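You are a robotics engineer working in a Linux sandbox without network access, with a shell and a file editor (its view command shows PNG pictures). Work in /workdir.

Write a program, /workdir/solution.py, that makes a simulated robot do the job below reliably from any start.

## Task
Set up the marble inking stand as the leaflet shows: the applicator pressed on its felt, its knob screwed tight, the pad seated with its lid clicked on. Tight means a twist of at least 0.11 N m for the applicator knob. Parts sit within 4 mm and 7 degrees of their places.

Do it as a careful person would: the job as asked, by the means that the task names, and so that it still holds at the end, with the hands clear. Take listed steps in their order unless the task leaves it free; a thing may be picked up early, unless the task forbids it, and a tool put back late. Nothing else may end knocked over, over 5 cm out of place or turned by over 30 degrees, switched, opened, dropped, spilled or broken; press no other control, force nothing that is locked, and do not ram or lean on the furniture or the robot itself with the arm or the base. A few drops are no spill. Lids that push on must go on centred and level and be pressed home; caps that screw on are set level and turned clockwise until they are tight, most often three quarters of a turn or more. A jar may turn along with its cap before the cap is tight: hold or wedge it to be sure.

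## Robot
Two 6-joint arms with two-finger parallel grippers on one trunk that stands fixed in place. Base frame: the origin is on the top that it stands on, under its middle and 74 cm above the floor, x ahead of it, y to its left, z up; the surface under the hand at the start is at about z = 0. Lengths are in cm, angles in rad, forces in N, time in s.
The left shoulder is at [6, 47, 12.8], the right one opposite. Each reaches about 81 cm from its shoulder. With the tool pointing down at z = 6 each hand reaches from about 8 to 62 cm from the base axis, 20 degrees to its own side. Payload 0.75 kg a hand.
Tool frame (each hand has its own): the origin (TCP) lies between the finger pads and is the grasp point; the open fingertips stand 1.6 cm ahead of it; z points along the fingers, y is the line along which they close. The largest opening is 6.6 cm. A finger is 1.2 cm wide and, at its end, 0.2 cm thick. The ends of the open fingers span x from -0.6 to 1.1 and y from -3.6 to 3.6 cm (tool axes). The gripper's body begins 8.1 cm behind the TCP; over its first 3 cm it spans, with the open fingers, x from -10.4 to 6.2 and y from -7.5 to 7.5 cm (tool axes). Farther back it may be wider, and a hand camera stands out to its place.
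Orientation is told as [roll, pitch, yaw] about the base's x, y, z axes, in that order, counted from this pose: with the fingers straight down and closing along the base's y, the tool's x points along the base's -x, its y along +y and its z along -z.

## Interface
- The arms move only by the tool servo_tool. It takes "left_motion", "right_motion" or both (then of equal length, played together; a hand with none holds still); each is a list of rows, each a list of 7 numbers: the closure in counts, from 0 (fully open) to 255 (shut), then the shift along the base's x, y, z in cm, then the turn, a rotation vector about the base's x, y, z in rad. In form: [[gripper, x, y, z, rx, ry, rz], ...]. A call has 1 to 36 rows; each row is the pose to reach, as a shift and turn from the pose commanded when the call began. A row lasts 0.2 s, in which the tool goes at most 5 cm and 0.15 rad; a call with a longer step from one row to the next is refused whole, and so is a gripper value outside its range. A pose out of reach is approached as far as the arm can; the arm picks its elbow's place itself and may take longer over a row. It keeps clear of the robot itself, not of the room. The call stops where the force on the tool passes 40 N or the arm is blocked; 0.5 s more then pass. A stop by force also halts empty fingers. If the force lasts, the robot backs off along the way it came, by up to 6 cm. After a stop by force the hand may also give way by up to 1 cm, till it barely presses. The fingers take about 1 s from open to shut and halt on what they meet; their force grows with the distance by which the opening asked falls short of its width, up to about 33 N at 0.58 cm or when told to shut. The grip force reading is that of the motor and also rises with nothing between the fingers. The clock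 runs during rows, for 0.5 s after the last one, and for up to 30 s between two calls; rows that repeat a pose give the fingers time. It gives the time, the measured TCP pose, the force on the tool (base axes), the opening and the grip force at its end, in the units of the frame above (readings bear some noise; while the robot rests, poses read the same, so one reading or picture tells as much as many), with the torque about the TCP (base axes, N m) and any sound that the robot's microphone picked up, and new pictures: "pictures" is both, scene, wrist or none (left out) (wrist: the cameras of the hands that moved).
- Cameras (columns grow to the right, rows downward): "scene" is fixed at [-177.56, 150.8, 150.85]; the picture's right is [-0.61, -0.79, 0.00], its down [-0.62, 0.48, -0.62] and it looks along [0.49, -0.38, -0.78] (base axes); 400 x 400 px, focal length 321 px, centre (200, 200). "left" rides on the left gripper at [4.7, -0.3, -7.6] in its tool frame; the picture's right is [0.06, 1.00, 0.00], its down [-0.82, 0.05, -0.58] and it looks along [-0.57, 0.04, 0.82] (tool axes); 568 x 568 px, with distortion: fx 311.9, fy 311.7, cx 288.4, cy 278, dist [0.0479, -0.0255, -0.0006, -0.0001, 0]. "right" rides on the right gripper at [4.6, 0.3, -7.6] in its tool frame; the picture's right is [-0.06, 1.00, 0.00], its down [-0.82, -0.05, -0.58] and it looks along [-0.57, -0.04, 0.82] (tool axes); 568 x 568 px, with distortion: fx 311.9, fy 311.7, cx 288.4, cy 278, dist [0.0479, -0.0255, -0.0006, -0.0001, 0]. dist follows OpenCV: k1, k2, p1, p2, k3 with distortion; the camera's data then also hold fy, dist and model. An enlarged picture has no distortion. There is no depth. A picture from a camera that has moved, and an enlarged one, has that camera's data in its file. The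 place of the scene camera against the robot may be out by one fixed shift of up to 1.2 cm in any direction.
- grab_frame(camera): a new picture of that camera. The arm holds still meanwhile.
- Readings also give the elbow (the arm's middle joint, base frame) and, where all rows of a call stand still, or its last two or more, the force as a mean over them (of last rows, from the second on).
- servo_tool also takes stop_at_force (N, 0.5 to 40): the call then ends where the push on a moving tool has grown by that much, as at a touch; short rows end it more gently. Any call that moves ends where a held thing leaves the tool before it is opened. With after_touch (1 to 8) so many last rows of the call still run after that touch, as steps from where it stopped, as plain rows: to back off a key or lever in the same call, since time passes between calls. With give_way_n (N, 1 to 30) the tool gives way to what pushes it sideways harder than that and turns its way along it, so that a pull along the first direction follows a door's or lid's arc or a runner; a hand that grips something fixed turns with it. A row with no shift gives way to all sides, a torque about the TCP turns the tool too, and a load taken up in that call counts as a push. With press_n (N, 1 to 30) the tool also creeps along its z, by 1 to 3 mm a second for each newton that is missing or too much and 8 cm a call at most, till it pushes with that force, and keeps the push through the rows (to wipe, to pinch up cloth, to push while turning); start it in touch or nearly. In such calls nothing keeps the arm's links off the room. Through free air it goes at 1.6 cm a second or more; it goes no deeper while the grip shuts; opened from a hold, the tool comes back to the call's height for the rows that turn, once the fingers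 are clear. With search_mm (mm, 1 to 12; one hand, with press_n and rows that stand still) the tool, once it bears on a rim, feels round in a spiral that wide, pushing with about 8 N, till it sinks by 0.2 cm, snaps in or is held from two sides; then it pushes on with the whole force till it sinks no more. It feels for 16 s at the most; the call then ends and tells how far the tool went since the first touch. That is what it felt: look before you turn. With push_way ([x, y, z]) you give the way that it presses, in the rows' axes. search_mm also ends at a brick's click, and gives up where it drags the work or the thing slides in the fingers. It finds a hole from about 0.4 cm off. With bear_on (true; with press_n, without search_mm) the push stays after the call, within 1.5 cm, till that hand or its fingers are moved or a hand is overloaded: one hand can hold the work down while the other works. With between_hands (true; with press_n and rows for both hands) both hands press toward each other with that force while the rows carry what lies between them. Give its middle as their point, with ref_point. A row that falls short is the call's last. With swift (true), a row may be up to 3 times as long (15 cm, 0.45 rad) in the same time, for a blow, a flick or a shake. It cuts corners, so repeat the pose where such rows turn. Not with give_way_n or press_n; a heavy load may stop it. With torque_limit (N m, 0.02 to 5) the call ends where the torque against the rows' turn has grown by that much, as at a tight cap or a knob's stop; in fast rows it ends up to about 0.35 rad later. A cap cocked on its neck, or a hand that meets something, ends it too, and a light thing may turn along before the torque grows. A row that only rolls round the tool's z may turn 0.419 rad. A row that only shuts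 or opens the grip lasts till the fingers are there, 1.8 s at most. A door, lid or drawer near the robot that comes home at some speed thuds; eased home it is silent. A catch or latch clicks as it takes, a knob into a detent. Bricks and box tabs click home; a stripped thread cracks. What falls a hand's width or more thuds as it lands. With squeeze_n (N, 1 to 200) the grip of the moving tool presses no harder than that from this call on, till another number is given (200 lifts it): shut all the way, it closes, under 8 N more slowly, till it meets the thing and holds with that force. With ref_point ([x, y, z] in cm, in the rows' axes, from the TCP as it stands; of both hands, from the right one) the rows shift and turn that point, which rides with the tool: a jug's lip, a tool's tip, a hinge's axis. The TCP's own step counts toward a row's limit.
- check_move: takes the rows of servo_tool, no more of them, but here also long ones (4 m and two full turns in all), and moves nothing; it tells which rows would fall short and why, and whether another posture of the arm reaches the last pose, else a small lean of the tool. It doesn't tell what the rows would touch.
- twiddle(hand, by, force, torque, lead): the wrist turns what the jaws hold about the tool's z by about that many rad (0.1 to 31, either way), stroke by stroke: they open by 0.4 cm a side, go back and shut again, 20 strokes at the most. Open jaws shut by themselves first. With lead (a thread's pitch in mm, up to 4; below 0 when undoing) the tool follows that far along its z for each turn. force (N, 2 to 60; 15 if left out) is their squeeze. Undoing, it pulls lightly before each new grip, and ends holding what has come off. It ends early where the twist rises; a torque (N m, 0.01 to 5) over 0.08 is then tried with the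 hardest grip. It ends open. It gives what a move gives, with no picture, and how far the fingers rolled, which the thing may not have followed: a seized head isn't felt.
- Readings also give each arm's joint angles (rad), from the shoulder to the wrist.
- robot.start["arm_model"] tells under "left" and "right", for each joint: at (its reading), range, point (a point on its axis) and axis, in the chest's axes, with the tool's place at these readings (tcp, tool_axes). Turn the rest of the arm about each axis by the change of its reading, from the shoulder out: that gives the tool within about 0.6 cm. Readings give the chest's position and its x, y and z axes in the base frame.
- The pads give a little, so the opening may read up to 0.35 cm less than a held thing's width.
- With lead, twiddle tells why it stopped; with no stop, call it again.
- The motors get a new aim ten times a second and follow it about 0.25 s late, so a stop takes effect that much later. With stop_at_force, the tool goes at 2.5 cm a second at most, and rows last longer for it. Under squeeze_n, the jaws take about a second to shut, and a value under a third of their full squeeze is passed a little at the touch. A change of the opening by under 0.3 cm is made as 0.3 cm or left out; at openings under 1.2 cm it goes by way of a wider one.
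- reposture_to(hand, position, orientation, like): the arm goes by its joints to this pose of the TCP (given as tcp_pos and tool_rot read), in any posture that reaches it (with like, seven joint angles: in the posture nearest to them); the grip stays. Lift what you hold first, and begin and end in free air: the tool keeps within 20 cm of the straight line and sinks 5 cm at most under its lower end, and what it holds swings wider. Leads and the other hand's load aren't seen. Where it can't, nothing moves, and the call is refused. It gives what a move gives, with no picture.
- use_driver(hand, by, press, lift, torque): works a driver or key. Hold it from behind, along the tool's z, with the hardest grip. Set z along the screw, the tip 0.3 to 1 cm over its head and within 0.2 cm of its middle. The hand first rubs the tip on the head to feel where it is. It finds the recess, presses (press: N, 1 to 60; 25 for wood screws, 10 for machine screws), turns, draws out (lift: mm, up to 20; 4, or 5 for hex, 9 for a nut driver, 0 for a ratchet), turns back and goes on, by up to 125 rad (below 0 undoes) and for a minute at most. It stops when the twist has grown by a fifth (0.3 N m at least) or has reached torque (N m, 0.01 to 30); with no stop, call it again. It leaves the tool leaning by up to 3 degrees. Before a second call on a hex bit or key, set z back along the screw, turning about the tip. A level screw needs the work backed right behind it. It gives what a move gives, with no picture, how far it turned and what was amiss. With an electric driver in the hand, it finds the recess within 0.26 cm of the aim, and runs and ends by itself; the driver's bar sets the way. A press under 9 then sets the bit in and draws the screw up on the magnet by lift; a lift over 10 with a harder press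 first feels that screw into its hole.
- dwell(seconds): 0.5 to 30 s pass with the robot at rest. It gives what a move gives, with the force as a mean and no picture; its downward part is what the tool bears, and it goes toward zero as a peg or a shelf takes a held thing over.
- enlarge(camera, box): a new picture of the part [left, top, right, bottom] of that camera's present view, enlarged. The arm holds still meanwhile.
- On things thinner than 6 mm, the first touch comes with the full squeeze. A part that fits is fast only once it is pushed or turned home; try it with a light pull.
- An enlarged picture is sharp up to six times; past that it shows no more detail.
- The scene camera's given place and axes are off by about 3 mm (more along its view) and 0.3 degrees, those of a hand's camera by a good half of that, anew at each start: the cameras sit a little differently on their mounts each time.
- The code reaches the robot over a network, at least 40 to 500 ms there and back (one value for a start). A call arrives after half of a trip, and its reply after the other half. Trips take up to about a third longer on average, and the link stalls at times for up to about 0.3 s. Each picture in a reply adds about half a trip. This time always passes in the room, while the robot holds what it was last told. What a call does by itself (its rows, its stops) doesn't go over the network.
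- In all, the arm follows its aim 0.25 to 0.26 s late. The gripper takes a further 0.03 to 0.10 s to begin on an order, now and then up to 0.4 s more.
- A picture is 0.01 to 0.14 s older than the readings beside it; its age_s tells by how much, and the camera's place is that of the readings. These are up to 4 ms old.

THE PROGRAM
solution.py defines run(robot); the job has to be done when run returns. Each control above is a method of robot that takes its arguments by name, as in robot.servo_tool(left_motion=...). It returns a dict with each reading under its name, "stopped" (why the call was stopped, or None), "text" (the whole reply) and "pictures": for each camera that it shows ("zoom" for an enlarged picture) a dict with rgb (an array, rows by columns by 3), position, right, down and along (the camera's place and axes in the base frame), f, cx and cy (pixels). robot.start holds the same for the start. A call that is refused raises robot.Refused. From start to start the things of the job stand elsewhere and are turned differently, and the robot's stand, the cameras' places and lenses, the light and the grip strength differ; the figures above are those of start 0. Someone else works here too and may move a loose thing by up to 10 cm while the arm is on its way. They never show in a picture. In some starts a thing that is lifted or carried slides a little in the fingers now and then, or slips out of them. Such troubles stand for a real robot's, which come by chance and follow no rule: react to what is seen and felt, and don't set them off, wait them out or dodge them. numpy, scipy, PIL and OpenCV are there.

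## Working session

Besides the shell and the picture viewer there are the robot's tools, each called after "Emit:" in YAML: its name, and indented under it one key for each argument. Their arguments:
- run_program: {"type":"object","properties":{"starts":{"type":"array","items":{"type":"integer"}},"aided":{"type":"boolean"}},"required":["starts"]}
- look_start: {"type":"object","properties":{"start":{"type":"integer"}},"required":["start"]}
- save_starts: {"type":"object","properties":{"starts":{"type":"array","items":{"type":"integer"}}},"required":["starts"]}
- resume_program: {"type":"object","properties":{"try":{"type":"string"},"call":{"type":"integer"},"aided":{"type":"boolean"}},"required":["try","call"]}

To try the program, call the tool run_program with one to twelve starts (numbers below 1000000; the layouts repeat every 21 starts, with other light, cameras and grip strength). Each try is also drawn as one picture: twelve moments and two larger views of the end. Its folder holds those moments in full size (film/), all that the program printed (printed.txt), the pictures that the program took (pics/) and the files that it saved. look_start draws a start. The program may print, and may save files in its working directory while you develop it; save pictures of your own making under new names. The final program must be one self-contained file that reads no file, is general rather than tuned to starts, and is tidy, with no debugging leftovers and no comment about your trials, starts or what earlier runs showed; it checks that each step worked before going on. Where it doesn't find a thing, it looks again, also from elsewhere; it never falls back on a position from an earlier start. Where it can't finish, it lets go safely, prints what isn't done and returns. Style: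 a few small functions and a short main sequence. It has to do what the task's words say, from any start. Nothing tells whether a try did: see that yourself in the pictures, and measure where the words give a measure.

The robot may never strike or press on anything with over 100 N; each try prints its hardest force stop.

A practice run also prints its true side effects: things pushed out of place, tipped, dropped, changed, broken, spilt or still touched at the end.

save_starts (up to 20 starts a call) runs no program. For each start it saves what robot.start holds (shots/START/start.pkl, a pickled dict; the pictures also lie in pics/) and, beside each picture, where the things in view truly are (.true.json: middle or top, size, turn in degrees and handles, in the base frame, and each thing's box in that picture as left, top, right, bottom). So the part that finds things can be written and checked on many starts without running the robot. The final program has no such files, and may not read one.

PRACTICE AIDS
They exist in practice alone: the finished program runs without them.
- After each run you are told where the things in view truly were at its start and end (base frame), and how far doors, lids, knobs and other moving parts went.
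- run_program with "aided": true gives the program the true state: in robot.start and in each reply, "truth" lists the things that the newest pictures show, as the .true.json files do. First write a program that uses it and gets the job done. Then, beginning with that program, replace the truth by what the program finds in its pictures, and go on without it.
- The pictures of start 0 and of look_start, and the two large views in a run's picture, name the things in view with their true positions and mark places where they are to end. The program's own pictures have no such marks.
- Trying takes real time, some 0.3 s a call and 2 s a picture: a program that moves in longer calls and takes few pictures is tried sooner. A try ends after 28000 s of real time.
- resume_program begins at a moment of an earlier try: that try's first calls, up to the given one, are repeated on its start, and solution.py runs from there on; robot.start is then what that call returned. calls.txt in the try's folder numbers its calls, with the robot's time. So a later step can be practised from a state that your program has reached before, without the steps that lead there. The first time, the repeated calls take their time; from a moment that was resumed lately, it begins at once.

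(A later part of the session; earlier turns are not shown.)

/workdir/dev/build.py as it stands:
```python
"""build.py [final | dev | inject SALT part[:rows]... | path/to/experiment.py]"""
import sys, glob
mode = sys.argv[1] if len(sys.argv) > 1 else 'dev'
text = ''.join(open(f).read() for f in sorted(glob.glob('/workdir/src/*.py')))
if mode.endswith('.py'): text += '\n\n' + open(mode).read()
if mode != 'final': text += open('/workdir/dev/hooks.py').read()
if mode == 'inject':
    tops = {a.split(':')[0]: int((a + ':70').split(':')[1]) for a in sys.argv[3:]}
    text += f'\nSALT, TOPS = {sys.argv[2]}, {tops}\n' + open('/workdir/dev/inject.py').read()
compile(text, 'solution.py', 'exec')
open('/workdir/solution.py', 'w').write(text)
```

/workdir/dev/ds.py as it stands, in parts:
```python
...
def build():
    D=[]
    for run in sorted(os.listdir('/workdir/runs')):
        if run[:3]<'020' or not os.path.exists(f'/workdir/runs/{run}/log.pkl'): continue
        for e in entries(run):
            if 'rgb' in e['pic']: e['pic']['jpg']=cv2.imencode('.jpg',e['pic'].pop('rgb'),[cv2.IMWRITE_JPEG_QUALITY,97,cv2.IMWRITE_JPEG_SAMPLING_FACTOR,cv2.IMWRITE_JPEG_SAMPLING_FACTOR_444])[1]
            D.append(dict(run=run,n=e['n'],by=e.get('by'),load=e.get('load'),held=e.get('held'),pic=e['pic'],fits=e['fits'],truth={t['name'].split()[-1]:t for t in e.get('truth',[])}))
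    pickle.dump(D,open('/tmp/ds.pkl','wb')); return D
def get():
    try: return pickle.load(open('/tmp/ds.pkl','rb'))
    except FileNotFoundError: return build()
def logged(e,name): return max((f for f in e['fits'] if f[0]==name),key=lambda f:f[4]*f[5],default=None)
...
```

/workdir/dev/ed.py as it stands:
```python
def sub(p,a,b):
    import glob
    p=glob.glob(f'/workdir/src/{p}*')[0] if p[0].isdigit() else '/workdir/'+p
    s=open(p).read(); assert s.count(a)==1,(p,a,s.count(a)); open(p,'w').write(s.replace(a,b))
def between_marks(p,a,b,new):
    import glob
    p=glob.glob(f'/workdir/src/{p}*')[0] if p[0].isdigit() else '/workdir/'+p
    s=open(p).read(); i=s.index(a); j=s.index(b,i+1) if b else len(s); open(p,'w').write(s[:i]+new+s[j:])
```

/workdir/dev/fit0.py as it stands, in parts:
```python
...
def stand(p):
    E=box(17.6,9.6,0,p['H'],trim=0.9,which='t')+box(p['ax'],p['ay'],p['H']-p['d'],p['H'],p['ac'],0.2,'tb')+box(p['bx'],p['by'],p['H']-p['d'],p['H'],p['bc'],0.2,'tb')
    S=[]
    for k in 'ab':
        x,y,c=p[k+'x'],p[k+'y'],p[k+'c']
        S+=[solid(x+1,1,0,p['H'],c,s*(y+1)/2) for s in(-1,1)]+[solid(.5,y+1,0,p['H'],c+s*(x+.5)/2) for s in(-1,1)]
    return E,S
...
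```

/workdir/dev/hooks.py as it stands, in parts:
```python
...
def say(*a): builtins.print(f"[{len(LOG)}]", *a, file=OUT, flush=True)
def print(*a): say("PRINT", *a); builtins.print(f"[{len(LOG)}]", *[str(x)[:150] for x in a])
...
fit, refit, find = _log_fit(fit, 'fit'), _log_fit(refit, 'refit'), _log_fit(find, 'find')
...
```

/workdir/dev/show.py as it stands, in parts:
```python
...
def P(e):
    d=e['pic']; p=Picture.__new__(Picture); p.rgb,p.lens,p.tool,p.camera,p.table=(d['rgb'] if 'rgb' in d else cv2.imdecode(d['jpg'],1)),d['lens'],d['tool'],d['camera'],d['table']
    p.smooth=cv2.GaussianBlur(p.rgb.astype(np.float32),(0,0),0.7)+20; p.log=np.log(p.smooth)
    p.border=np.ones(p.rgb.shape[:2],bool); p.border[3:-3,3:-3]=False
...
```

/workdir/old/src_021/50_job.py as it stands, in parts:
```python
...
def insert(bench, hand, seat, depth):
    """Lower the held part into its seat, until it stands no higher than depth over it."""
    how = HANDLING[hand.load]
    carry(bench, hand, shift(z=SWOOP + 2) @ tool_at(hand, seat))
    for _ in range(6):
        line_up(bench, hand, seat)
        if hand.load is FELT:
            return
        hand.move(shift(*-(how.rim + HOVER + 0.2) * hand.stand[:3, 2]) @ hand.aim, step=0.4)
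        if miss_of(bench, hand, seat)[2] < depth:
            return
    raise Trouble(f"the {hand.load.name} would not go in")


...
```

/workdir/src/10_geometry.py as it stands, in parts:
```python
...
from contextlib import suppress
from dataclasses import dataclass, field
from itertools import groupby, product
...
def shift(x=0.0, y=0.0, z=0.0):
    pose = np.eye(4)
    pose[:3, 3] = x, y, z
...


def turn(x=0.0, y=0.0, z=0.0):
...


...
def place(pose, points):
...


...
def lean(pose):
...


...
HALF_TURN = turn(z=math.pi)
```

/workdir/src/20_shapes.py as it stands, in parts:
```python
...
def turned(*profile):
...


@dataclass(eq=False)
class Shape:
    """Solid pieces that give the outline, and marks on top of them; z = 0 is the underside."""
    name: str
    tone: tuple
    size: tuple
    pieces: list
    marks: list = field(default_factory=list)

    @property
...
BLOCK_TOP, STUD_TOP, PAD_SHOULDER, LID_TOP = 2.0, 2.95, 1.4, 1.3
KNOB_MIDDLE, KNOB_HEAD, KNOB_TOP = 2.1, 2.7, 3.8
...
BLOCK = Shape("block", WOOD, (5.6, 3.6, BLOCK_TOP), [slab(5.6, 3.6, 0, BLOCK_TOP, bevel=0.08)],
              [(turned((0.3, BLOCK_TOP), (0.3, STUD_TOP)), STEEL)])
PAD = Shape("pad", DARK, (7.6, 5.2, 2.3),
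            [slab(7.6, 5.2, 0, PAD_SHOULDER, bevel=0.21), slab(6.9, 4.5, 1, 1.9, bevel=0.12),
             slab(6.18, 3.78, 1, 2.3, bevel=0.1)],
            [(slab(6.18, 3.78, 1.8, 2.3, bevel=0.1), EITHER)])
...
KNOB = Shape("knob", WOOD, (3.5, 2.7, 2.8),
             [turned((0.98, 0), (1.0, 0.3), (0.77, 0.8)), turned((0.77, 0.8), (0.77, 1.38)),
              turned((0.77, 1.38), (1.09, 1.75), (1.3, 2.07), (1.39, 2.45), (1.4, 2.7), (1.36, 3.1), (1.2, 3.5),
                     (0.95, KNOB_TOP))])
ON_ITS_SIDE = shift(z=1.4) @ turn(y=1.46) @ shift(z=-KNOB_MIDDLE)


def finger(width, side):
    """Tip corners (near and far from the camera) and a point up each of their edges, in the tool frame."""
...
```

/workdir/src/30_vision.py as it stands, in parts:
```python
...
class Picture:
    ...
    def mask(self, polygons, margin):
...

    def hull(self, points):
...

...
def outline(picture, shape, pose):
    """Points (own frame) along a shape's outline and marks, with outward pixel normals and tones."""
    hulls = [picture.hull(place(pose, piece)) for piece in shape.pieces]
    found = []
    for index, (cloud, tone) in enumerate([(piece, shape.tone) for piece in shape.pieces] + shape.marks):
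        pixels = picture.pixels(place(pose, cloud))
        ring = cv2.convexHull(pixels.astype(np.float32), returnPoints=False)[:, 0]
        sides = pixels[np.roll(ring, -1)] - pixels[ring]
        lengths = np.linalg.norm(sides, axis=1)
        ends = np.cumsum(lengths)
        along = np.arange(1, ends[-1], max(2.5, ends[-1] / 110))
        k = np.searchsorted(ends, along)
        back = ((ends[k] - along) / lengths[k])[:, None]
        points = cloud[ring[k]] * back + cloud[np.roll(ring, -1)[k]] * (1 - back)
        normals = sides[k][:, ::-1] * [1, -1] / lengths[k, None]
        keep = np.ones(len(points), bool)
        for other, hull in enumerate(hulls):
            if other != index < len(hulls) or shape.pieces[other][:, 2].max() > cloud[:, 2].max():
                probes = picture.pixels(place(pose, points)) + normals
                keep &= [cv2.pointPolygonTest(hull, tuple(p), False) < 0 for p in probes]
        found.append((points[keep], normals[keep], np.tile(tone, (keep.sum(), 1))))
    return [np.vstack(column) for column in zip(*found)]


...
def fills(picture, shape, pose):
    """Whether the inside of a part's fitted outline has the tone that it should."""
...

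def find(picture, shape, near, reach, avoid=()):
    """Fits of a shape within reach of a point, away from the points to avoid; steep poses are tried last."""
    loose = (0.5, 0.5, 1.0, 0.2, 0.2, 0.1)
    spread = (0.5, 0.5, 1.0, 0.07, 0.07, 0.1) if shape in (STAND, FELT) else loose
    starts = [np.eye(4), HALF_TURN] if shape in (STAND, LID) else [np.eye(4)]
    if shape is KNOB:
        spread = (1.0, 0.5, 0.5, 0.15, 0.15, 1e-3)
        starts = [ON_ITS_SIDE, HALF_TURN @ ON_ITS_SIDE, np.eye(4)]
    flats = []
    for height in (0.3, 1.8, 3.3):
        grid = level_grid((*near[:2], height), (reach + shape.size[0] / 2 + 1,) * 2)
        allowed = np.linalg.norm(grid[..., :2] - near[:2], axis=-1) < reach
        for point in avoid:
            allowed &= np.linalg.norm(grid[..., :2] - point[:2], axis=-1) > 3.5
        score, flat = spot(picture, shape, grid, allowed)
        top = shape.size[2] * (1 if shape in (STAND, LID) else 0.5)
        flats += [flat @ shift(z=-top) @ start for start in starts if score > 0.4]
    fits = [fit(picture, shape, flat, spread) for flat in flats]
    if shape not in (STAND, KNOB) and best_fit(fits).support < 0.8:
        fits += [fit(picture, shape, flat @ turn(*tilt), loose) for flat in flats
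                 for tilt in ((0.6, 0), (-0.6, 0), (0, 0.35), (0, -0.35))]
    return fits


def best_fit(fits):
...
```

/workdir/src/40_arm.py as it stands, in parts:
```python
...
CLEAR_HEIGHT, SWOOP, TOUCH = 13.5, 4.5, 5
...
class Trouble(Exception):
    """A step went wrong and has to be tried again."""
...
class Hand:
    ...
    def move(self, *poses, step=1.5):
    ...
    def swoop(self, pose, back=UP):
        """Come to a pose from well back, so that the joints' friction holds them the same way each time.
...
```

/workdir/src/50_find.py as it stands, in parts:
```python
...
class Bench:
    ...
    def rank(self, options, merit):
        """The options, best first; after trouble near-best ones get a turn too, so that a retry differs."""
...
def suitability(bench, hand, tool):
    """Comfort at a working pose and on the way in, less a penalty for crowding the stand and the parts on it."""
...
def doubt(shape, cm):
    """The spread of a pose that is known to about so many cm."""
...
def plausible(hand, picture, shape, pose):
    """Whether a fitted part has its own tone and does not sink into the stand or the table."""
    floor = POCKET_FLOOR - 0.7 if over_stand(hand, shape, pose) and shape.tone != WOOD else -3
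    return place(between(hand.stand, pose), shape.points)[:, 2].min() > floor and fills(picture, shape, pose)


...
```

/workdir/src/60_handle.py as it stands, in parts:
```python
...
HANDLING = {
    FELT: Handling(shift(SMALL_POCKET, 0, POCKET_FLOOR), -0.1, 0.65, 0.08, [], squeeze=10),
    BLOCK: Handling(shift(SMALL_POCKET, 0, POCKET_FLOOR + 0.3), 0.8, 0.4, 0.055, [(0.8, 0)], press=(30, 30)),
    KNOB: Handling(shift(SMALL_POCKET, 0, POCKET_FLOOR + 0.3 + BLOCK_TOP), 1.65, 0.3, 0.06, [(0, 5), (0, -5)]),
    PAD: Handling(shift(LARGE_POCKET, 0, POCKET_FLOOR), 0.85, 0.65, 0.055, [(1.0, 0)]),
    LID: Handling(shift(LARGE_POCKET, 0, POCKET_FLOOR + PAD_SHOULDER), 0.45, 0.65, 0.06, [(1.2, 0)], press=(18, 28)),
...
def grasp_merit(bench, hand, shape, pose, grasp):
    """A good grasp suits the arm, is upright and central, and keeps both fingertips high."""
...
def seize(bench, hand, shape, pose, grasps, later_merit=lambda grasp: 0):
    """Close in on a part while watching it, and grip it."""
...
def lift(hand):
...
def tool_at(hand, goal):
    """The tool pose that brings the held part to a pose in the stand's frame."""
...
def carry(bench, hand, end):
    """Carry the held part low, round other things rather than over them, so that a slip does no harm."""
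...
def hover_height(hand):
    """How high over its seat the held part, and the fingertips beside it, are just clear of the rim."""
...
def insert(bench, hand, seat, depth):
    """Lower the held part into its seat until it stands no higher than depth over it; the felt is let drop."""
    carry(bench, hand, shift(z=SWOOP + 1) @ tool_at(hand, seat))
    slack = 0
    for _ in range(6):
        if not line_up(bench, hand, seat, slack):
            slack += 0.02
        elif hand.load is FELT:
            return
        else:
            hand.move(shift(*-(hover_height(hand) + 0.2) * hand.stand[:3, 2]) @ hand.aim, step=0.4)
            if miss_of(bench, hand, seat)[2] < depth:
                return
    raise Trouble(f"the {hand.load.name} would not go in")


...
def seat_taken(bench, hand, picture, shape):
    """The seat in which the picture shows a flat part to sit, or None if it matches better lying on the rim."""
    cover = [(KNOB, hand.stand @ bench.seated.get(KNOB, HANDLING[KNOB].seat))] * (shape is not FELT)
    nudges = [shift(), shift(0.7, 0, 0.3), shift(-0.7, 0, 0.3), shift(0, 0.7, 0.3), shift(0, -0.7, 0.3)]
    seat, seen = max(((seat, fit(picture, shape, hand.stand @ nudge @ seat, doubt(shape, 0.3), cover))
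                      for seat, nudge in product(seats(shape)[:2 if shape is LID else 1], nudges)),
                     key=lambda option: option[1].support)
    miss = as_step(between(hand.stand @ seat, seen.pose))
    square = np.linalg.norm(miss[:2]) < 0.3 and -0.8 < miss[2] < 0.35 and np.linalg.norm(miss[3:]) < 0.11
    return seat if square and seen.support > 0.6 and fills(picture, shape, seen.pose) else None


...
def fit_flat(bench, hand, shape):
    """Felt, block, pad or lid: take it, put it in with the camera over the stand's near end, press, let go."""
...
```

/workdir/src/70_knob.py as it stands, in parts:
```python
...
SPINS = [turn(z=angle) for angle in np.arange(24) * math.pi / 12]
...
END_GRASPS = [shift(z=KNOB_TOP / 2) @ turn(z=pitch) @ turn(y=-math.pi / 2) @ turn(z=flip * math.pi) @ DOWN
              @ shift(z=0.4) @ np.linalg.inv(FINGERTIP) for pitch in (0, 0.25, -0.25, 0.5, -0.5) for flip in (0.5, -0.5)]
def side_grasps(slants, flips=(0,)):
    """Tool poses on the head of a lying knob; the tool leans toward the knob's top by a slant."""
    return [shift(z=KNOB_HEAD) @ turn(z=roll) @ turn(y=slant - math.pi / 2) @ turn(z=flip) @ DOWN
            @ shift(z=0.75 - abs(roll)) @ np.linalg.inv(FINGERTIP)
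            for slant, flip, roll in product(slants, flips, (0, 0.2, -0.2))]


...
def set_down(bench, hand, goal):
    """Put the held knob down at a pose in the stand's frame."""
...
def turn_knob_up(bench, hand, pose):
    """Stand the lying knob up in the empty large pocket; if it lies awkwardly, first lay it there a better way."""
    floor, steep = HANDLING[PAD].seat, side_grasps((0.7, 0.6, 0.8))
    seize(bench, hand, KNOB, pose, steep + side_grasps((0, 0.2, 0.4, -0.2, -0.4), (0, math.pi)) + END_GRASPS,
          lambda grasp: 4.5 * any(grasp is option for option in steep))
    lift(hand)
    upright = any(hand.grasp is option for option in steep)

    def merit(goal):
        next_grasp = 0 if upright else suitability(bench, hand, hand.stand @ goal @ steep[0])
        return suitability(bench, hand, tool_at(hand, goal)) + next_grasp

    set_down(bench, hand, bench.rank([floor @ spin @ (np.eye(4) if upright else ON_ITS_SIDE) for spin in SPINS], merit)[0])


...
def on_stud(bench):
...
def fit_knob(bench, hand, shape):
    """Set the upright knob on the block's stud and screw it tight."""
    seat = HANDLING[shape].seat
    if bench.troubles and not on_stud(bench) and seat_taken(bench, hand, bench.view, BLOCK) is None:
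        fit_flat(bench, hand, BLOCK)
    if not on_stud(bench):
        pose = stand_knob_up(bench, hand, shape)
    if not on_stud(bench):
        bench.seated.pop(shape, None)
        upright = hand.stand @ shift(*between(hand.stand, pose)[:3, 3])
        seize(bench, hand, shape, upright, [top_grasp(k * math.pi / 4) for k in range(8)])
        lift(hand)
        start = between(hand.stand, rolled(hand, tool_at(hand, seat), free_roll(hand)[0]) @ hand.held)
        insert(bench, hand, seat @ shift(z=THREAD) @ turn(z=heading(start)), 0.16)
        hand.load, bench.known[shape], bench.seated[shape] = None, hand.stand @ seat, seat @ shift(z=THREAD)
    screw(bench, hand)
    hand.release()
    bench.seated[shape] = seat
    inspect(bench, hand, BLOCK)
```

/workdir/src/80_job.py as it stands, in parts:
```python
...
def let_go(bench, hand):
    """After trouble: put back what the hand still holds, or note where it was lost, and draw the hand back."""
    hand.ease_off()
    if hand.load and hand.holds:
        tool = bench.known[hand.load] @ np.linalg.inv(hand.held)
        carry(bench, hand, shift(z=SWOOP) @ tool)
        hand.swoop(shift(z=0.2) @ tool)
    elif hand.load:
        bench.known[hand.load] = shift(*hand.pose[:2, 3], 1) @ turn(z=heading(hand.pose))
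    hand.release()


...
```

```bash
cd /workdir; cp -r src old/src_032; cat > /tmp/e.py <<'E'
import sys; sys.path.insert(0,'dev')
from ed import *
sub('10','from dataclasses import dataclass, field','from dataclasses import dataclass, field, replace')
sub('20','''@dataclass(eq=False)
class Shape:
    """Solid pieces that give the outline, and marks on top of them; z = 0 is the underside."""
    name: str
    tone: tuple
    size: tuple
    pieces: list
    marks: list = field(default_factory=list)
''','''@dataclass(frozen=True)
class Shape:
    """Solid pieces that give the outline, marks on top of them, and veils that hide it; z = 0 is the underside."""
    name: str
    tone: tuple
    size: tuple
    pieces: list = field(compare=False)
    marks: list = field(compare=False, default_factory=list)
    veils: list = field(compare=False, default_factory=list)
''')
sub('20','''ON_ITS_SIDE = shift(z=1.4) @ turn(y=1.46) @ shift(z=-KNOB_MIDDLE)
''','''ON_ITS_SIDE = shift(z=1.4) @ turn(y=1.46) @ shift(z=-KNOB_MIDDLE)
ON_ITS_HEAD = shift(z=KNOB_TOP) @ turn(y=math.pi)
BLOCK_UNDER_KNOB = replace(BLOCK, marks=[], veils=[turned((1.1, BLOCK_TOP), (1.6, 4.5), (1.6, 6.4))])
''')
sub('30','hulls = [picture.hull(place(pose, piece)) for piece in shape.pieces]','hulls = [picture.hull(place(pose, piece)) for piece in shape.pieces + shape.veils]')
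sub('30','starts = [ON_ITS_SIDE, HALF_TURN @ ON_ITS_SIDE, np.eye(4)]','starts = [ON_ITS_SIDE, HALF_TURN @ ON_ITS_SIDE, np.eye(4), ON_ITS_HEAD]')
sub('30','''def find(picture, shape, near''','''def right_end_up(picture, pose):
    """Whether a standing knob shows the dark dot of its hole just if the pose has it on its head."""
    on_its_head = pose[2, 2] < 0
    end = picture.mask([picture.hull(place(pose, turned((0.75, 0 if on_its_head else KNOB_TOP))))], 0) & ~picture.hidden
    return on_its_head == (end.any() and np.ptp(np.percentile(picture.log[end, 0], [5, 50])) > 0.55)


def find(picture, shape, near''')
sub('50','''    """Whether a fitted part has its own tone and does not sink into the stand or the table."""
''','''    """Whether a fitted part has its own looks and does not sink into the stand or the table."""
    if shape is KNOB and abs(pose[2, 2]) > 0.8 and not right_end_up(picture, pose):
        return False
''')
sub('60','''            hand.move(shift(*-(hover_height(hand) + 0.2) * hand.stand[:3, 2]) @ hand.aim, step=0.4)
''','''            hand.move(shift(*-(hover_height(hand) + 0.2) * hand.stand[:3, 2]) @ hand.aim, step=0.4)
            if hand.load is KNOB:
                hand.move(hand.aim @ turn(z=0.6), shift(z=-0.1) @ hand.aim)
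''')
sub('60','''stands no higher than depth over it; the felt is let drop."""''','''stands no higher than depth over it.

    The felt is let drop the last bit, and the knob gets a twist to and fro that helps it onto the stud.
    """''')
sub('60','-0.8 < miss[2] < 0.35','-0.8 < miss[2] < 0.5')
sub('70','''    """Tool poses on the head of a lying knob; the tool leans toward the knob's top by a slant."""
    return [shift(z=KNOB_HEAD) @ turn(z=roll)''','''    """Tool poses on the side of the knob's head; the tool leans toward the knob's top by a slant."""
    return [shift(z=KNOB_HEAD + min(slant, 0) / 4) @ turn(z=roll)''')
sub('70','''    """Stand the lying knob up in the empty large pocket; if it lies awkwardly, first lay it there a better way."""
    floor, steep = HANDLING[PAD].seat, side_grasps((0.7, 0.6, 0.8))
    seize(bench, hand, KNOB, pose, steep + side_grasps((0, 0.2, 0.4, -0.2, -0.4), (0, math.pi)) + END_GRASPS,
          lambda grasp: 4.5 * any(grasp is option for option in steep))
''','''    """Stand the knob up in the empty large pocket; if it lies awkwardly or is on its head, first lay it there."""
    floor, steep = HANDLING[PAD].seat, side_grasps((0.7, 0.6, 0.8))
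    grasps = steep + side_grasps((0, 0.2, 0.4, -0.2, -0.4), (0, math.pi)) + END_GRASPS
    if pose[2, 2] < -0.8:
        grasps = side_grasps((-0.8,), (0, math.pi))
        pose = bench.rank([pose @ spin for spin in SPINS],
                          lambda option: max(grasp_merit(bench, hand, KNOB, option, grasp) for grasp in grasps))[0]
    seize(bench, hand, KNOB, pose, grasps, lambda grasp: 4.5 * any(grasp is option for option in steep))
''')
sub('70','''    if bench.troubles and not on_stud(bench) and seat_taken(bench, hand, bench.view, BLOCK) is None:
        fit_flat(bench, hand, BLOCK)
''','''    if bench.troubles and seat_taken(bench, hand, bench.view, BLOCK) is None:
        fit_flat(bench, hand, BLOCK_UNDER_KNOB)
''')
sub('80','''        carry(bench, hand, shift(z=SWOOP) @ tool)
        hand.swoop(shift(z=0.2) @ tool)
''','''        carry(bench, hand, shift(z=SWOOP + 2) @ tool)
        for height in (3, 2, 1, 0.2):
            if hand.push < 2 * TOUCH:
                hand.move(shift(z=height) @ tool)
''')
E
python3 /tmp/e.py; grep -n "is BLOCK\|is not BLOCK" src/*.py dev/hooks.py
cat > /tmp/t3.py <<'E'
import sys; sys.path.insert(0,'/workdir/dev')
from ds import *
for e in get():
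    if e['run']=='032_start18' and e['n']>=539 and e['by'] in('look_over','seize') and logged(e,'block') and logged(e,'block')[6] in ('locate','seize') and e['n']<600:
        p=P(e); t=e['truth']['block']
        if e['by']=='look_over': f=best_fit(find(p,BLOCK_UNDER_KNOB,np.array(t['centre']),4)); last=f.pose
        else: f=refit(p,BLOCK_UNDER_KNOB,last,doubt(BLOCK,0.7)); last=f.pose
        print(e['n'],e['by'],f"{f.support:.2f}/{f.shown:.2f}",place(f.pose,[0,0,1.5]),round(math.degrees(lean(f.pose))),fills(p,BLOCK_UNDER_KNOB,f.pose),t['centre'])
E
python3 /tmp/t3.py
```

```text
541 look_over 0.90/1.00 [21.23  2.99  3.85] 3 True [21.3, 2.4, 3.9]
543 look_over 0.88/1.00 [21.2   2.91  4.68] 8 True [21.3, 2.4, 3.9]
547 seize 0.78/1.00 [21.12  2.66  4.17] 6 True [21.3, 2.4, 3.9]
550 seize 0.85/1.00 [21.18  2.64  3.88] 3 True [21.3, 2.4, 3.9]
552 seize 0.81/1.00 [21.23  2.65  4.05] 1 True [21.3, 2.4, 3.9]
554 seize 0.72/1.00 [21.22  2.65  4.13] 2 True [21.3, 2.4, 3.9]
561 look_over 0.86/1.00 [21.19  2.88  4.76] 6 True [21.3, 2.4, 3.9]
565 seize 0.90/1.00 [21.21  2.74  4.88] 2 True [21.3, 2.4, 3.9]
568 seize 0.84/1.00 [21.19  2.6   4.65] 4 True [21.3, 2.4, 3.9]
570 seize 0.64/1.00 [21.15  2.6   3.92] 1 True [21.3, 2.4, 3.9]
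577 look_over 0.88/1.00 [21.19  2.79  4.93] 2 True [21.3, 2.4, 3.9]
581 seize 0.82/1.00 [21.25  2.69  4.7 ] 3 True [21.3, 2.4, 3.9]
584 seize 0.71/1.00 [21.23  3.07  4.45] 6 True [21.3, 2.4, 3.9]
586 seize 0.69/1.00 [21.16  2.6   3.93] 1 True [21.3, 2.4, 3.9]
594 look_over 0.86/1.00 [21.23  2.77  4.92] 2 True [21.3, 2.4, 3.9]
598 seize 0.84/1.00 [21.2   2.62  4.83] 5 True [21.3, 2.4, 3.9]
```

```bash
cd /workdir; cat > dev/inject2.py <<'E'


# ---------------------------------------------------------------- DEV: knob on its head, then block lifted by the knob
DONE = set()
_turn_knob_up = turn_knob_up
def turn_knob_up(bench, hand, pose):
    if "head" in DONE or "head" not in FAULTS: return _turn_knob_up(bench, hand, pose)
    r = np.random.default_rng(int(hand.robot.start["pictures"]["scene"]["rgb"].sum()))
    seize(bench, hand, KNOB, pose, side_grasps((-0.8, -0.7), (0, math.pi))); lift(hand)
    spots = [HANDLING[PAD].seat @ shift(r.uniform(-2, 2), r.uniform(-1, 1))] if r.random() < 0.5 else [shift(x, y * 7.5) for x in r.uniform(-6, 6, 2) for y in (-1, 1)]
    set_down(bench, hand, bench.rank([s @ spin @ ON_ITS_HEAD for s in spots for spin in SPINS], lambda g: suitability(bench, hand, tool_at(hand, g)))[0])
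    DONE.add("head"); raise Trouble("injected: on its head")
_miss_of = miss_of
def miss_of(bench, hand, goal, cm=0.3):
    m = _miss_of(bench, hand, goal, cm)
    if "jam" in FAULTS and "jam" not in DONE and hand.load is KNOB and traceback.extract_stack(limit=2)[0].name == "insert" and m[2] < 0.16:
        DONE.add("jam"); hand.move(shift(z=-0.1) @ hand.aim @ turn(z=1.5)); hand.move(shift(z=3) @ hand.aim); say("JAMMED"); m[2] = 0.3
    return m
WATCHDOG = 1300
E
python3 - <<'E'
s=open('/workdir/dev/build.py').read()
s=s.replace("compile(text","if mode == 'fault': text += f'\\nFAULTS = {sys.argv[2:]}\\n' + open('/workdir/dev/inject2.py').read()\ncompile(text")
open('/workdir/dev/build.py','w').write(s)
E
python3 dev/build.py fault head jam
```

```text
(no output)
```

Emit:
run_program:
  starts: [4,5,7,16,17,18]
  aided: true

```text
start 4: the program ran to its end; ended at 260 s after 78 calls; force stops 0; side effects: none; picture: runs/040_start4/film.png
truly, at the start (base frame, cm): marble inking stand middle [19.7, 0.9, 1.1], turned 19.0 degrees; applicator block middle [20.6, 23.4, 2.3], turned -117.0 degrees; small solvent pad middle [13.1, -25.6, 2.0], turned 65.0 degrees; applicator knob middle [18.5, 40.3, 1.3], turned -152.0 degrees; solvent pad lid middle [20.9, -14.5, 1.1], turned -31.0 degrees; craft foil roll middle [68.0, -53.0, 7.5], turned 90.0 degrees; applicator parts board middle [11.8, 23.8, 0.8], turned -70.0 degrees; inking leaflet middle [47.3, 8.5, 13.3], turned -72.0 degrees; solvent pad board middle [12.5, -26.7, 0.4], turned -97.0 degrees
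truly, at the end (base frame, cm): marble inking stand middle [19.7, 0.9, 1.1], turned 19.0 degrees; applicator block middle [20.6, 23.4, 2.3], turned -117.0 degrees; small solvent pad middle [13.1, -25.6, 2.0], turned 65.0 degrees; applicator knob middle [18.5, 40.3, 1.3], turned -152.0 degrees; solvent pad lid middle [20.9, -14.5, 1.1], turned -31.0 degrees; solvent pad board middle [12.5, -26.7, 0.4], turned -97.0 degrees; applicator parts board middle [11.8, 23.8, 0.8], turned -70.0 degrees
[43] knob: row 1 steps farther than a row can; nothing moved
[51] knob: row 1 steps farther than a row can; nothing moved
[60] knob: row 1 steps farther than a row can; nothing moved
[68] knob: row 1 steps farther than a row can; nothing moved
[69] knob: the left arm was stopped: stopped in row 22 (left hand): the arm was blocked (forearm on something outside); the commanded pose is now the measu
[70] knob: the left arm was stopped: stopped in row 5 (left hand): the arm was blocked (forearm on something outside); the commanded pose is now the measur
[71] knob: the left arm was stopped: stopped in row 5 (left hand): the arm was blocked (hand on something outside); the commanded pose is now the measured 
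[72] knob: the left arm was stopped: stopped in row 5 (left hand): the arm was blocked (hand on something outside); the commanded pose is now the measured 
[74] Not done: the knob stood up ready, the applicator pressed on its felt, the knob screwed tight, the pad seated in the large pocket, the lid clicked on

start 5: the program ran to its end; ended at 1038 s after 477 calls; force stops 0; side effects: none; picture: runs/040_start5/film.png
truly, at the start (base frame, cm): marble inking stand middle [22.1, -2.0, 1.1], turned 158.0 degrees; applicator block middle [22.8, 31.4, 1.9], turned -44.0 degrees; small solvent pad middle [5.4, -14.9, 1.7], turned -62.0 degrees; craft foil roll middle [68.0, -53.0, 7.5], turned 90.0 degrees; applicator parts board middle [11.7, 26.6, 0.8], turned -79.0 degrees; inking leaflet middle [48.2, -12.8, 13.3], turned -80.0 degrees; solvent pad board middle [13.5, -24.4, 0.4], turned -110.0 degrees
truly, at the end (base frame, cm): marble inking stand middle [21.7, -1.6, 1.1], turned 159.0 degrees; applicator block middle [26.1, -3.2, 3.2], turned -21.0 degrees; small solvent pad middle [5.4, -14.9, 1.7], turned -62.0 degrees; applicator knob middle [26.1, -3.3, 6.3], turned -24.0 degrees; solvent pad lid middle [21.9, -16.4, 1.4], turned 150.0 degrees; solvent pad board middle [13.5, -24.4, 0.4], turned -110.0 degrees; applicator parts board middle [11.7, 26.6, 0.8], turned -79.0 degrees; inking leaflet middle [48.2, -12.8, 13.3], turned -80.0 degrees
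[78] knob: injected: on its head
[309] knob: the knob would not go in
[371] knob: the knob is not to be found
[387] knob: the knob is not to be found
[403] knob: the knob is not to be found
[422] knob: the knob is not to be found
[438] knob: the knob is not to be found
[457] knob: the knob is not to be found
[475] knob: the knob is not to be found
[477] Not done: the knob screwed tight, the pad seated in the large pocket, the lid clicked on

start 7: the program ran to its end; ended at 1100 s after 437 calls; force stops 0; side effects: none; picture: runs/040_start7/film.png
truly, at the start (base frame, cm): marble inking stand middle [17.5, -3.1, 1.1], turned -19.0 degrees; applicator block middle [26.7, 14.5, 1.5], turned -61.0 degrees; small solvent pad middle [19.1, -16.5, 2.0], turned -138.0 degrees; solvent pad lid middle [28.5, -25.0, 1.4], turned -152.0 degrees; craft foil roll middle [68.0, -53.0, 7.5], turned 90.0 degrees; solvent pad board middle [18.9, -23.7, 0.4], turned -97.0 degrees; applicator parts board middle [15.0, 26.5, 0.8], turned -90.0 degrees
truly, at the end (base frame, cm): marble inking stand middle [17.3, -2.8, 1.1], turned -20.0 degrees; applicator block middle [12.8, -1.1, 3.2], turned 160.0 degrees; small solvent pad middle [19.1, -16.5, 2.0], turned -138.0 degrees; applicator knob middle [12.8, -1.1, 6.2], turned -23.0 degrees; solvent pad lid middle [28.5, -25.0, 1.4], turned -152.0 degrees; solvent pad board middle [18.9, -23.7, 0.4], turned -97.0 degrees; applicator parts board middle [14.8, 26.8, 0.8], turned -90.0 degrees; inking leaflet middle [45.7, 0.5, 13.3], turned -86.0 degrees
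[69] knob: injected: on its head
[79] knob: the knob has moved
[86] knob: the knob is not to be found
[115] knob: row 1 steps farther than a row can; nothing moved
[264] knob: the fingers missed
[324] knob: the knob is not to be found
[342] knob: the knob is not to be found
[358] knob: the knob is not to be found
[378] knob: the knob is not to be found
[398] knob: the knob is not to be found
[418] knob: the knob is not to be found
[434] knob: the knob is not to be found
[436] Not done: the knob screwed tight, the pad seated in the large pocket, the lid clicked on

start 16: the program ran to its end; ended at 1635 s after 856 calls; force stops 0; side effects: none; picture: runs/040_start16/film.png
truly, at the start (base frame, cm): marble inking stand middle [22.3, -1.0, 1.1], turned 42.0 degrees; small solvent pad middle [2.4, -28.2, 1.2], turned -9.0 degrees; solvent pad lid middle [27.0, -19.0, 1.5], turned 28.0 degrees; inking leaflet middle [48.4, -4.6, 13.3], turned -79.0 degrees; solvent pad board middle [18.4, -23.9, 0.4], turned -96.0 degrees; applicator parts board middle [10.5, 25.9, 0.8], turned -96.0 degrees; blank tag carton middle [67.0, 48.0, 3.0], turned -98.0 degrees
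truly, at the end (base frame, cm): marble inking stand middle [22.2, -0.5, 1.1], turned 40.0 degrees; applicator block middle [18.6, -3.5, 2.9], turned 38.0 degrees; applicator knob middle [18.6, -3.5, 5.4], turned 114.0 degrees; solvent pad lid middle [25.0, 1.8, 3.5], turned 40.0 degrees; solvent pad board middle [18.4, -23.9, 0.4], turned -96.0 degrees; applicator parts board middle [10.5, 25.9, 0.8], turned -96.0 degrees; inking leaflet middle [48.4, -4.6, 13.3], turned -79.0 degrees
[74] knob: injected: on its head
[92] knob: the knob has moved
[156] block: the stand is not where it was
[694] knob: the knob does not get tight
[856] The inking stand is set up.

start 17: the program ran to its end; ended at 354 s after 154 calls; force stops 0; side effects: none; picture: runs/040_start17/film.png
truly, at the start (base frame, cm): marble inking stand middle [18.3, -0.7, 1.1], turned -120.0 degrees; small solvent pad middle [3.9, -19.1, 1.7], turned 17.0 degrees; applicator knob middle [19.4, 27.2, 2.2], turned 121.0 degrees; solvent pad lid middle [20.6, -24.3, 1.5], turned -103.0 degrees; craft foil roll middle [68.0, -53.0, 7.5], turned 90.0 degrees; applicator parts board middle [15.0, 26.5, 0.8], turned -90.0 degrees; solvent pad board middle [14.4, -23.6, 0.4], turned -97.0 degrees; blank tag carton middle [67.0, 48.0, 3.0], turned -98.0 degrees
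truly, at the end (base frame, cm): marble inking stand middle [18.2, -0.5, 1.1], turned -121.0 degrees; white blending felt middle [20.6, 3.6, 1.6], turned -121.0 degrees; small solvent pad middle [3.9, -19.1, 1.7], turned 17.0 degrees; applicator knob middle [14.2, -5.9, 2.9], turned -46.0 degrees; solvent pad lid middle [20.6, -24.3, 1.5], turned -103.0 degrees; solvent pad board middle [14.4, -23.6, 0.4], turned -97.0 degrees; inking leaflet middle [47.2, -2.7, 13.3], turned -76.0 degrees; applicator parts board middle [15.0, 26.5, 0.8], turned -90.0 degrees
[76] knob: injected: on its head
[95] knob: row 1 steps farther than a row can; nothing moved
[96] knob: row 1 steps farther than a row can; nothing moved
[140] knob: row 1 steps farther than a row can; nothing moved
[141] knob: row 1 steps farther than a row can; nothing moved
[142] knob: row 1 steps farther than a row can; nothing moved
[143] knob: row 1 steps farther than a row can; nothing moved
[144] knob: row 1 steps farther than a row can; nothing moved
[146] Not done: the knob stood up ready, the applicator pressed on its felt, the knob screwed tight, the pad seated in the large pocket, the lid clicked on

start 18: the program ran to its end; ended at 1967 s after 876 calls; force stops 1, the hardest at 41 N; side effects: none; picture: runs/040_start18/film.png
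truly, at the start (base frame, cm): marble inking stand middle [18.8, 0.0, 1.1], turned 41.0 degrees; applicator block middle [1.5, 26.0, 1.5], turned 71.0 degrees; small solvent pad middle [10.6, -19.6, 2.0], turned 18.0 degrees; applicator parts board middle [18.7, 26.4, 0.8], turned -92.0 degrees; craft foil roll middle [68.0, -53.0, 7.5], turned 90.0 degrees; solvent pad board middle [17.8, -24.8, 0.4], turned -62.0 degrees; blank tag carton middle [67.0, 48.0, 3.0], turned -98.0 degrees
truly, at the end (base frame, cm): marble inking stand middle [18.7, -0.1, 1.1], turned 41.0 degrees; applicator block middle [15.2, -3.3, 3.2], turned -139.0 degrees; small solvent pad middle [10.6, -19.6, 2.0], turned 18.0 degrees; applicator knob middle [15.2, -3.3, 5.7], turned 165.0 degrees; solvent pad lid middle [28.1, -15.6, 0.7], turned 131.0 degrees; applicator parts board middle [18.7, 26.4, 0.8], turned -92.0 degrees; solvent pad board middle [17.8, -24.8, 0.4], turned -62.0 degrees; inking leaflet middle [47.2, 2.2, 13.3], turned -92.0 degrees
[30] felt: the left arm was stopped: stopped in row 29 (left hand): the held thing left the tool; the commanded pose is now the measured one
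[96] knob: injected: on its head
[152] block: the left arm was stopped: stopped in row 6 (left hand): the held thing left the tool; the commanded pose is now the measured one
[446] knob: the knob does not get tight
[467] knob: the right arm was stopped: stopped in row 5 (right hand): the held thing left the tool; the commanded pose is now the measured one
[551] knob: the block would not go in
[642] knob: the block would not go in
[751] knob: the block would not go in
[787] knob: the block has slipped in the fingers
[822] knob: the right arm was stopped: stopped in row 7 (right hand): the force on the tool passed its limit at 41 N (the readings are from after the stop);
*options)
                   ~~~~~~~~~~~~~~~~~~~~~^^^^^^^^^^^^^^^^^^^^^^^^^^^^^^^^^^^^^^^^^^^^^^^^^^
  File "solution.py", line 1192, in call
    if s.slow >= 3: raise KeyboardInterrupt("slow simulator")
                    ^^^^^^^^^^^^^^^^^^^^^^^^^^^^^^^^^^^^^^^^^
KeyboardInterrupt: slow simulator
```

```bash
cd /workdir; awk -F'[][]' '$2>=36 && $2<=75' runs/040_start4/out.txt | cut -c1-185 | head -50; echo ======; awk -F'[][]' '$2>=76 && $2<=146' runs/040_start17/out.txt | cut -c1-185 | head -50
```

```text
[38] INSPECT felt True [ 0.4  0.6 -1.9] tilt 0.2 su 1.00/1.00 true [-0.8 -0.5  0.   0.   0. ]
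[41]   locate knob 4 [18.8 39.9  1.4] lean 85 su 0.81/1.00 [([18.5, 40.3, 1.3], 76)]
[41]   LOCATED knob (array([18.8, 39.9,  1.4]), 85) ([18.5, 40.3, 1.3], 76)
[41]    ROOM -7.2 wrapped seize
[42]   REACH w 24 (row 24: the arm would meet the robot's body; short by 0.4 cm and 0.087 rad)
[43]   seize knob left lean 33 w 6.59 Fz -0.1 None
[43] PRINT knob: row 1 steps farther than a row can; nothing moved
[43]    ROOM -2.5 study_stand look_over
[46] stand left [19.4  0.2 -0.2 -0.   0.   0.3] 0.99/0.88
[49]   locate knob 4 [18.7 39.8  1. ] lean 81 su 0.84/1.00 [([18.5, 40.3, 1.3], 76)]
[49]   LOCATED knob (array([18.7, 39.8,  1. ]), 81) ([18.5, 40.3, 1.3], 76)
[49]    ROOM -6.7 wrapped seize
[50]   REACH w 32 (row 32: the arm would meet the robot's body; short by 0.7 cm and 0.087 rad)
[51]   seize knob left lean 33 w 6.59 Fz 0.5 None
[51] PRINT knob: row 1 steps farther than a row can; nothing moved
[51]    ROOM -2.3 study_stand look_over
[55] stand left [19.4  0.2 -0.2 -0.   0.   0.3] 1.00/0.89
[58]   locate knob 4 [18.7 39.8  1.1] lean 82 su 0.84/1.00 [([18.5, 40.3, 1.3], 76)]
[58]   LOCATED knob (array([18.7, 39.8,  1.1]), 82) ([18.5, 40.3, 1.3], 76)
[58]    ROOM -6.4 wrapped seize
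[59]   REACH w 25 (row 25: the arm would meet the robot's body; short by 0.4 cm and 0.07 rad)
[60]   seize knob left lean 35 w 6.59 Fz 0.6 None
[60] PRINT knob: row 1 steps farther than a row can; nothing moved
[60]    ROOM -2.4 study_stand look_over
[63] stand left [19.4  0.3 -0.2 -0.   0.   0.3] 1.00/0.89
[66]   locate knob 4 [18.6 39.7  0.7] lean 79 su 0.87/1.00 [([18.5, 40.3, 1.3], 76)]
[66]   LOCATED knob (array([18.6, 39.7,  0.7]), 79) ([18.5, 40.3, 1.3], 76)
[66]    ROOM -6.3 wrapped seize
[67]   REACH w 31 (row 31: the arm would meet the robot's body; short by 0.3 cm and 0.035 rad)
[68]   seize knob left lean 34 w 6.59 Fz 0.5 None
[68] PRINT knob: row 1 steps farther than a row can; nothing moved
[68]    ROOM -2.1 study_stand look_over
[69]   HEARD None STOP stopped in row 22 (left hand): the arm was blocked (forearm on something outside); the commanded pose is now the measured one
[69] stand left [19.4  0.3 -0.2 -0.   0.   0.3] None
[69] PRINT knob: the left arm was stopped: stopped in row 22 (left hand): the arm was blocked (forearm on something outside); the commanded pose is now the measured one
[70]   HEARD None STOP stopped in row 5 (left hand): the arm was blocked (forearm on something outside); the commanded pose is now the measured one
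[70] stand left [19.4  0.3 -0.2 -0.   0.   0.3] None
[70] PRINT knob: the left arm was stopped: stopped in row 5 (left hand): the arm was blocked (forearm on something outside); the commanded pose is now the measured one
[71]   HEARD None STOP stopped in row 5 (left hand): the arm was blocked (hand on something outside); the commanded pose is now the measured one
[71] stand left [19.4  0.3 -0.2 -0.   0.   0.3] None
[71] PRINT knob: the left arm was stopped: stopped in row 5 (left hand): the arm was blocked (hand on something outside); the commanded pose is now the measured one
[72]   HEARD None STOP stopped in row 5 (left hand): the arm was blocked (hand on something outside); the commanded pose is now the measured one
[72] stand left [19.4  0.3 -0.2 -0.   0.   0.3] None
[72] PRINT knob: the left arm was stopped: stopped in row 5 (left hand): the arm was blocked (hand on something outside); the commanded pose is now the measured one
[73]   HEARD None STOP stopped in row 6 (left hand): the arm was blocked (hand on something outside); the commanded pose is now the measured one
[74] PRINT Not done: the knob stood up ready, the applicator pressed on its felt, the knob screwed tight, the pad seated in the large pocket, the lid clicked on
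[74] real time 75 cpu 9 robot 259.6
======
[76] PRINT knob: injected: on its head
[78] stand left [17.9 -1.4 -0.2  0.  -0.  -2.1] 0.98/0.91
[80]   locate knob 4 [16.3 -3.6  2.3] lean 176 su 0.79/1.00 [([16.5, -2.6, 3.3], 180)]
[80]   LOCATED knob (array([16.3, -3.6,  2.3]), 176) ([16.5, -2.6, 3.3], 180)
[85]    take knob moved [-4.7  0.8 -5.   2.7 -2.2  0. ] su 0.90/1.00 at [-18.3   3.6  56.1]
[88]    take knob moved [-1.5  1.7 -0.5  0.7  0.8  0. ] su 0.94/1.00 at [-12.8   0.2  24.7]
[90]    take knob moved [-1.1  0.3 -0.2 -0.1 -0.5  0. ] su 0.81/1.00 at [-12.7  -0.3  -1.5]
[92]   seize knob left lean 42 w 2.65 Fz 0.9 [ 4.6 -2.9 28.2]
[94]    hold knob [-0.5 -0.1 -1.   0.2  2.5 -0. ] su 0.89/0.73 w 2.65 tips [ 4.2 -0.8 29.5]
[94]    ROOM -2.6 set_down carry
[94]   REACH w 35 (row 35: the arm would meet the robot's body; short by 0.6 cm and 0.07 rad)
[95] PRINT knob: row 1 steps farther than a row can; nothing moved
[95]    ROOM -0.1 let_go carry
[95]   REACH w 1 (row 1: the arm would meet the robot's body; short by 0.9 cm and 0.0 rad)
[96] PRINT knob: row 1 steps farther than a row can; nothing moved
[96]    ROOM -0.1 let_go carry
[108] stand left [18.  -1.4 -0.2 -0.  -0.  -2.1] 1.00/0.95
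[110]   locate knob 4 [16.6 -3.4  2. ] lean 175 su 0.79/1.00 [([16.6, -2.5, 3.3], 180)]
[110]   LOCATED knob (array([16.6, -3.4,  2. ]), 175) ([16.6, -2.5, 3.3], 180)
[115]    take knob moved [ 0.2  4.5 -6.2  4.  -2.6 -0. ] su 0.92/1.00 at [-16.3  -2.8  60.2]
[118]    take knob moved [-0.4  0.7 -1.1 -0.1 -3.5  0. ] su 0.77/1.00 at [-13.6   1.8  26.1]
[120]    take knob moved [-2.6  1.4 -1.8  1.5  1.4 -0. ] su 0.69/1.00 at [-12.7   0.   -3.1]
[123]   seize knob left lean 41 w 2.65 Fz 0.6 [ 4.  -1.2 27.1]
[125]    hold knob [ 1.  -0.  -0.1  0.9  0.7  0. ] su 0.81/0.76 w 2.65 tips [ 2.7 -0.3 27.2]
[125]    ROOM -2.6 set_down carry
[126]   REACH w 8 (row 8: the arm would meet the robot's body; short by 0.7 cm and 0.052 rad)
[128]    ROOM -1.1 turn_knob_up set_down
[128]   REACH w 1 (row 1: the arm would meet the robot's body; short by 1.3 cm and 0.052 rad)
[130]    miss_of [-45.2  -9.2 -22.3   3.2  10.    9.6] st 1.00/0.69 est [129.2 -16.   31.1] true [113.4  -5.6  11.5 -77.   94. ] Fz 1.5
[130]    ROOM -1.5 turn_knob_up set_down
[130]   REACH w 1 (row 1: the arm would meet the robot's body; short by 1.2 cm and 0.087 rad)
[132]    miss_of [-44.9  -9.1 -22.3   3.1  10.    9.7] st 1.00/0.69 est [129.1 -16.1  30.8] true [113.4  -5.6  11.5 -77.   94. ] Fz 0.3
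[133]    ROOM -1.9 turn_knob_up set_down
[133]   REACH w 1 (row 1: the arm would meet the robot's body; short by 1.1 cm and 0.087 rad)
[135]    miss_of [-44.5  -9.  -22.3   3.    9.8   9.7] st 1.00/0.69 est [129.  -16.1  30.5] true [113.9  -6.5  11.5 -78.   94. ] Fz -0.4
[135]    ROOM -1.2 turn_knob_up set_down
[135]   REACH w 1 (row 1: the arm would meet the robot's body; short by 0.4 cm and 0.0 rad)
[136]   REACH w 1 (row 1: the arm would meet the robot's body; short by 0.3 cm and 0.0 rad)
[137]    ROOM -2.9 set_down release
[137]   REACH w 1 (row 1: the arm would meet the robot's body; short by 0.8 cm and 0.0 rad)
[139]    ROOM -0.6 locate look_over
[139]   REACH w 1 (row 1: the arm would meet the robot's body; short by 1.5 cm and 0.0 rad)
[140]   LOCATED knob False ([14.2, -5.9, 6.8], 94)
[140] PRINT knob: row 1 steps farther than a row can; nothing moved
[140]    ROOM -0.8 study_stand look_over
[140]   REACH w 1 (row 1: the arm would meet the robot's body; short by 1.8 cm and 0.0 rad)
[141] stand left [17.9 -1.2 -0.4 -0.  -0.  -2.1] 1.00/0.69
[141] PRINT knob: row 1 steps farther than a row can; nothing moved
[141]    ROOM -0.8 study_stand look_over
[141]   REACH w 1 (row 1: the arm would meet the robot's body; short by 1.8 cm and 0.0 rad)
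```

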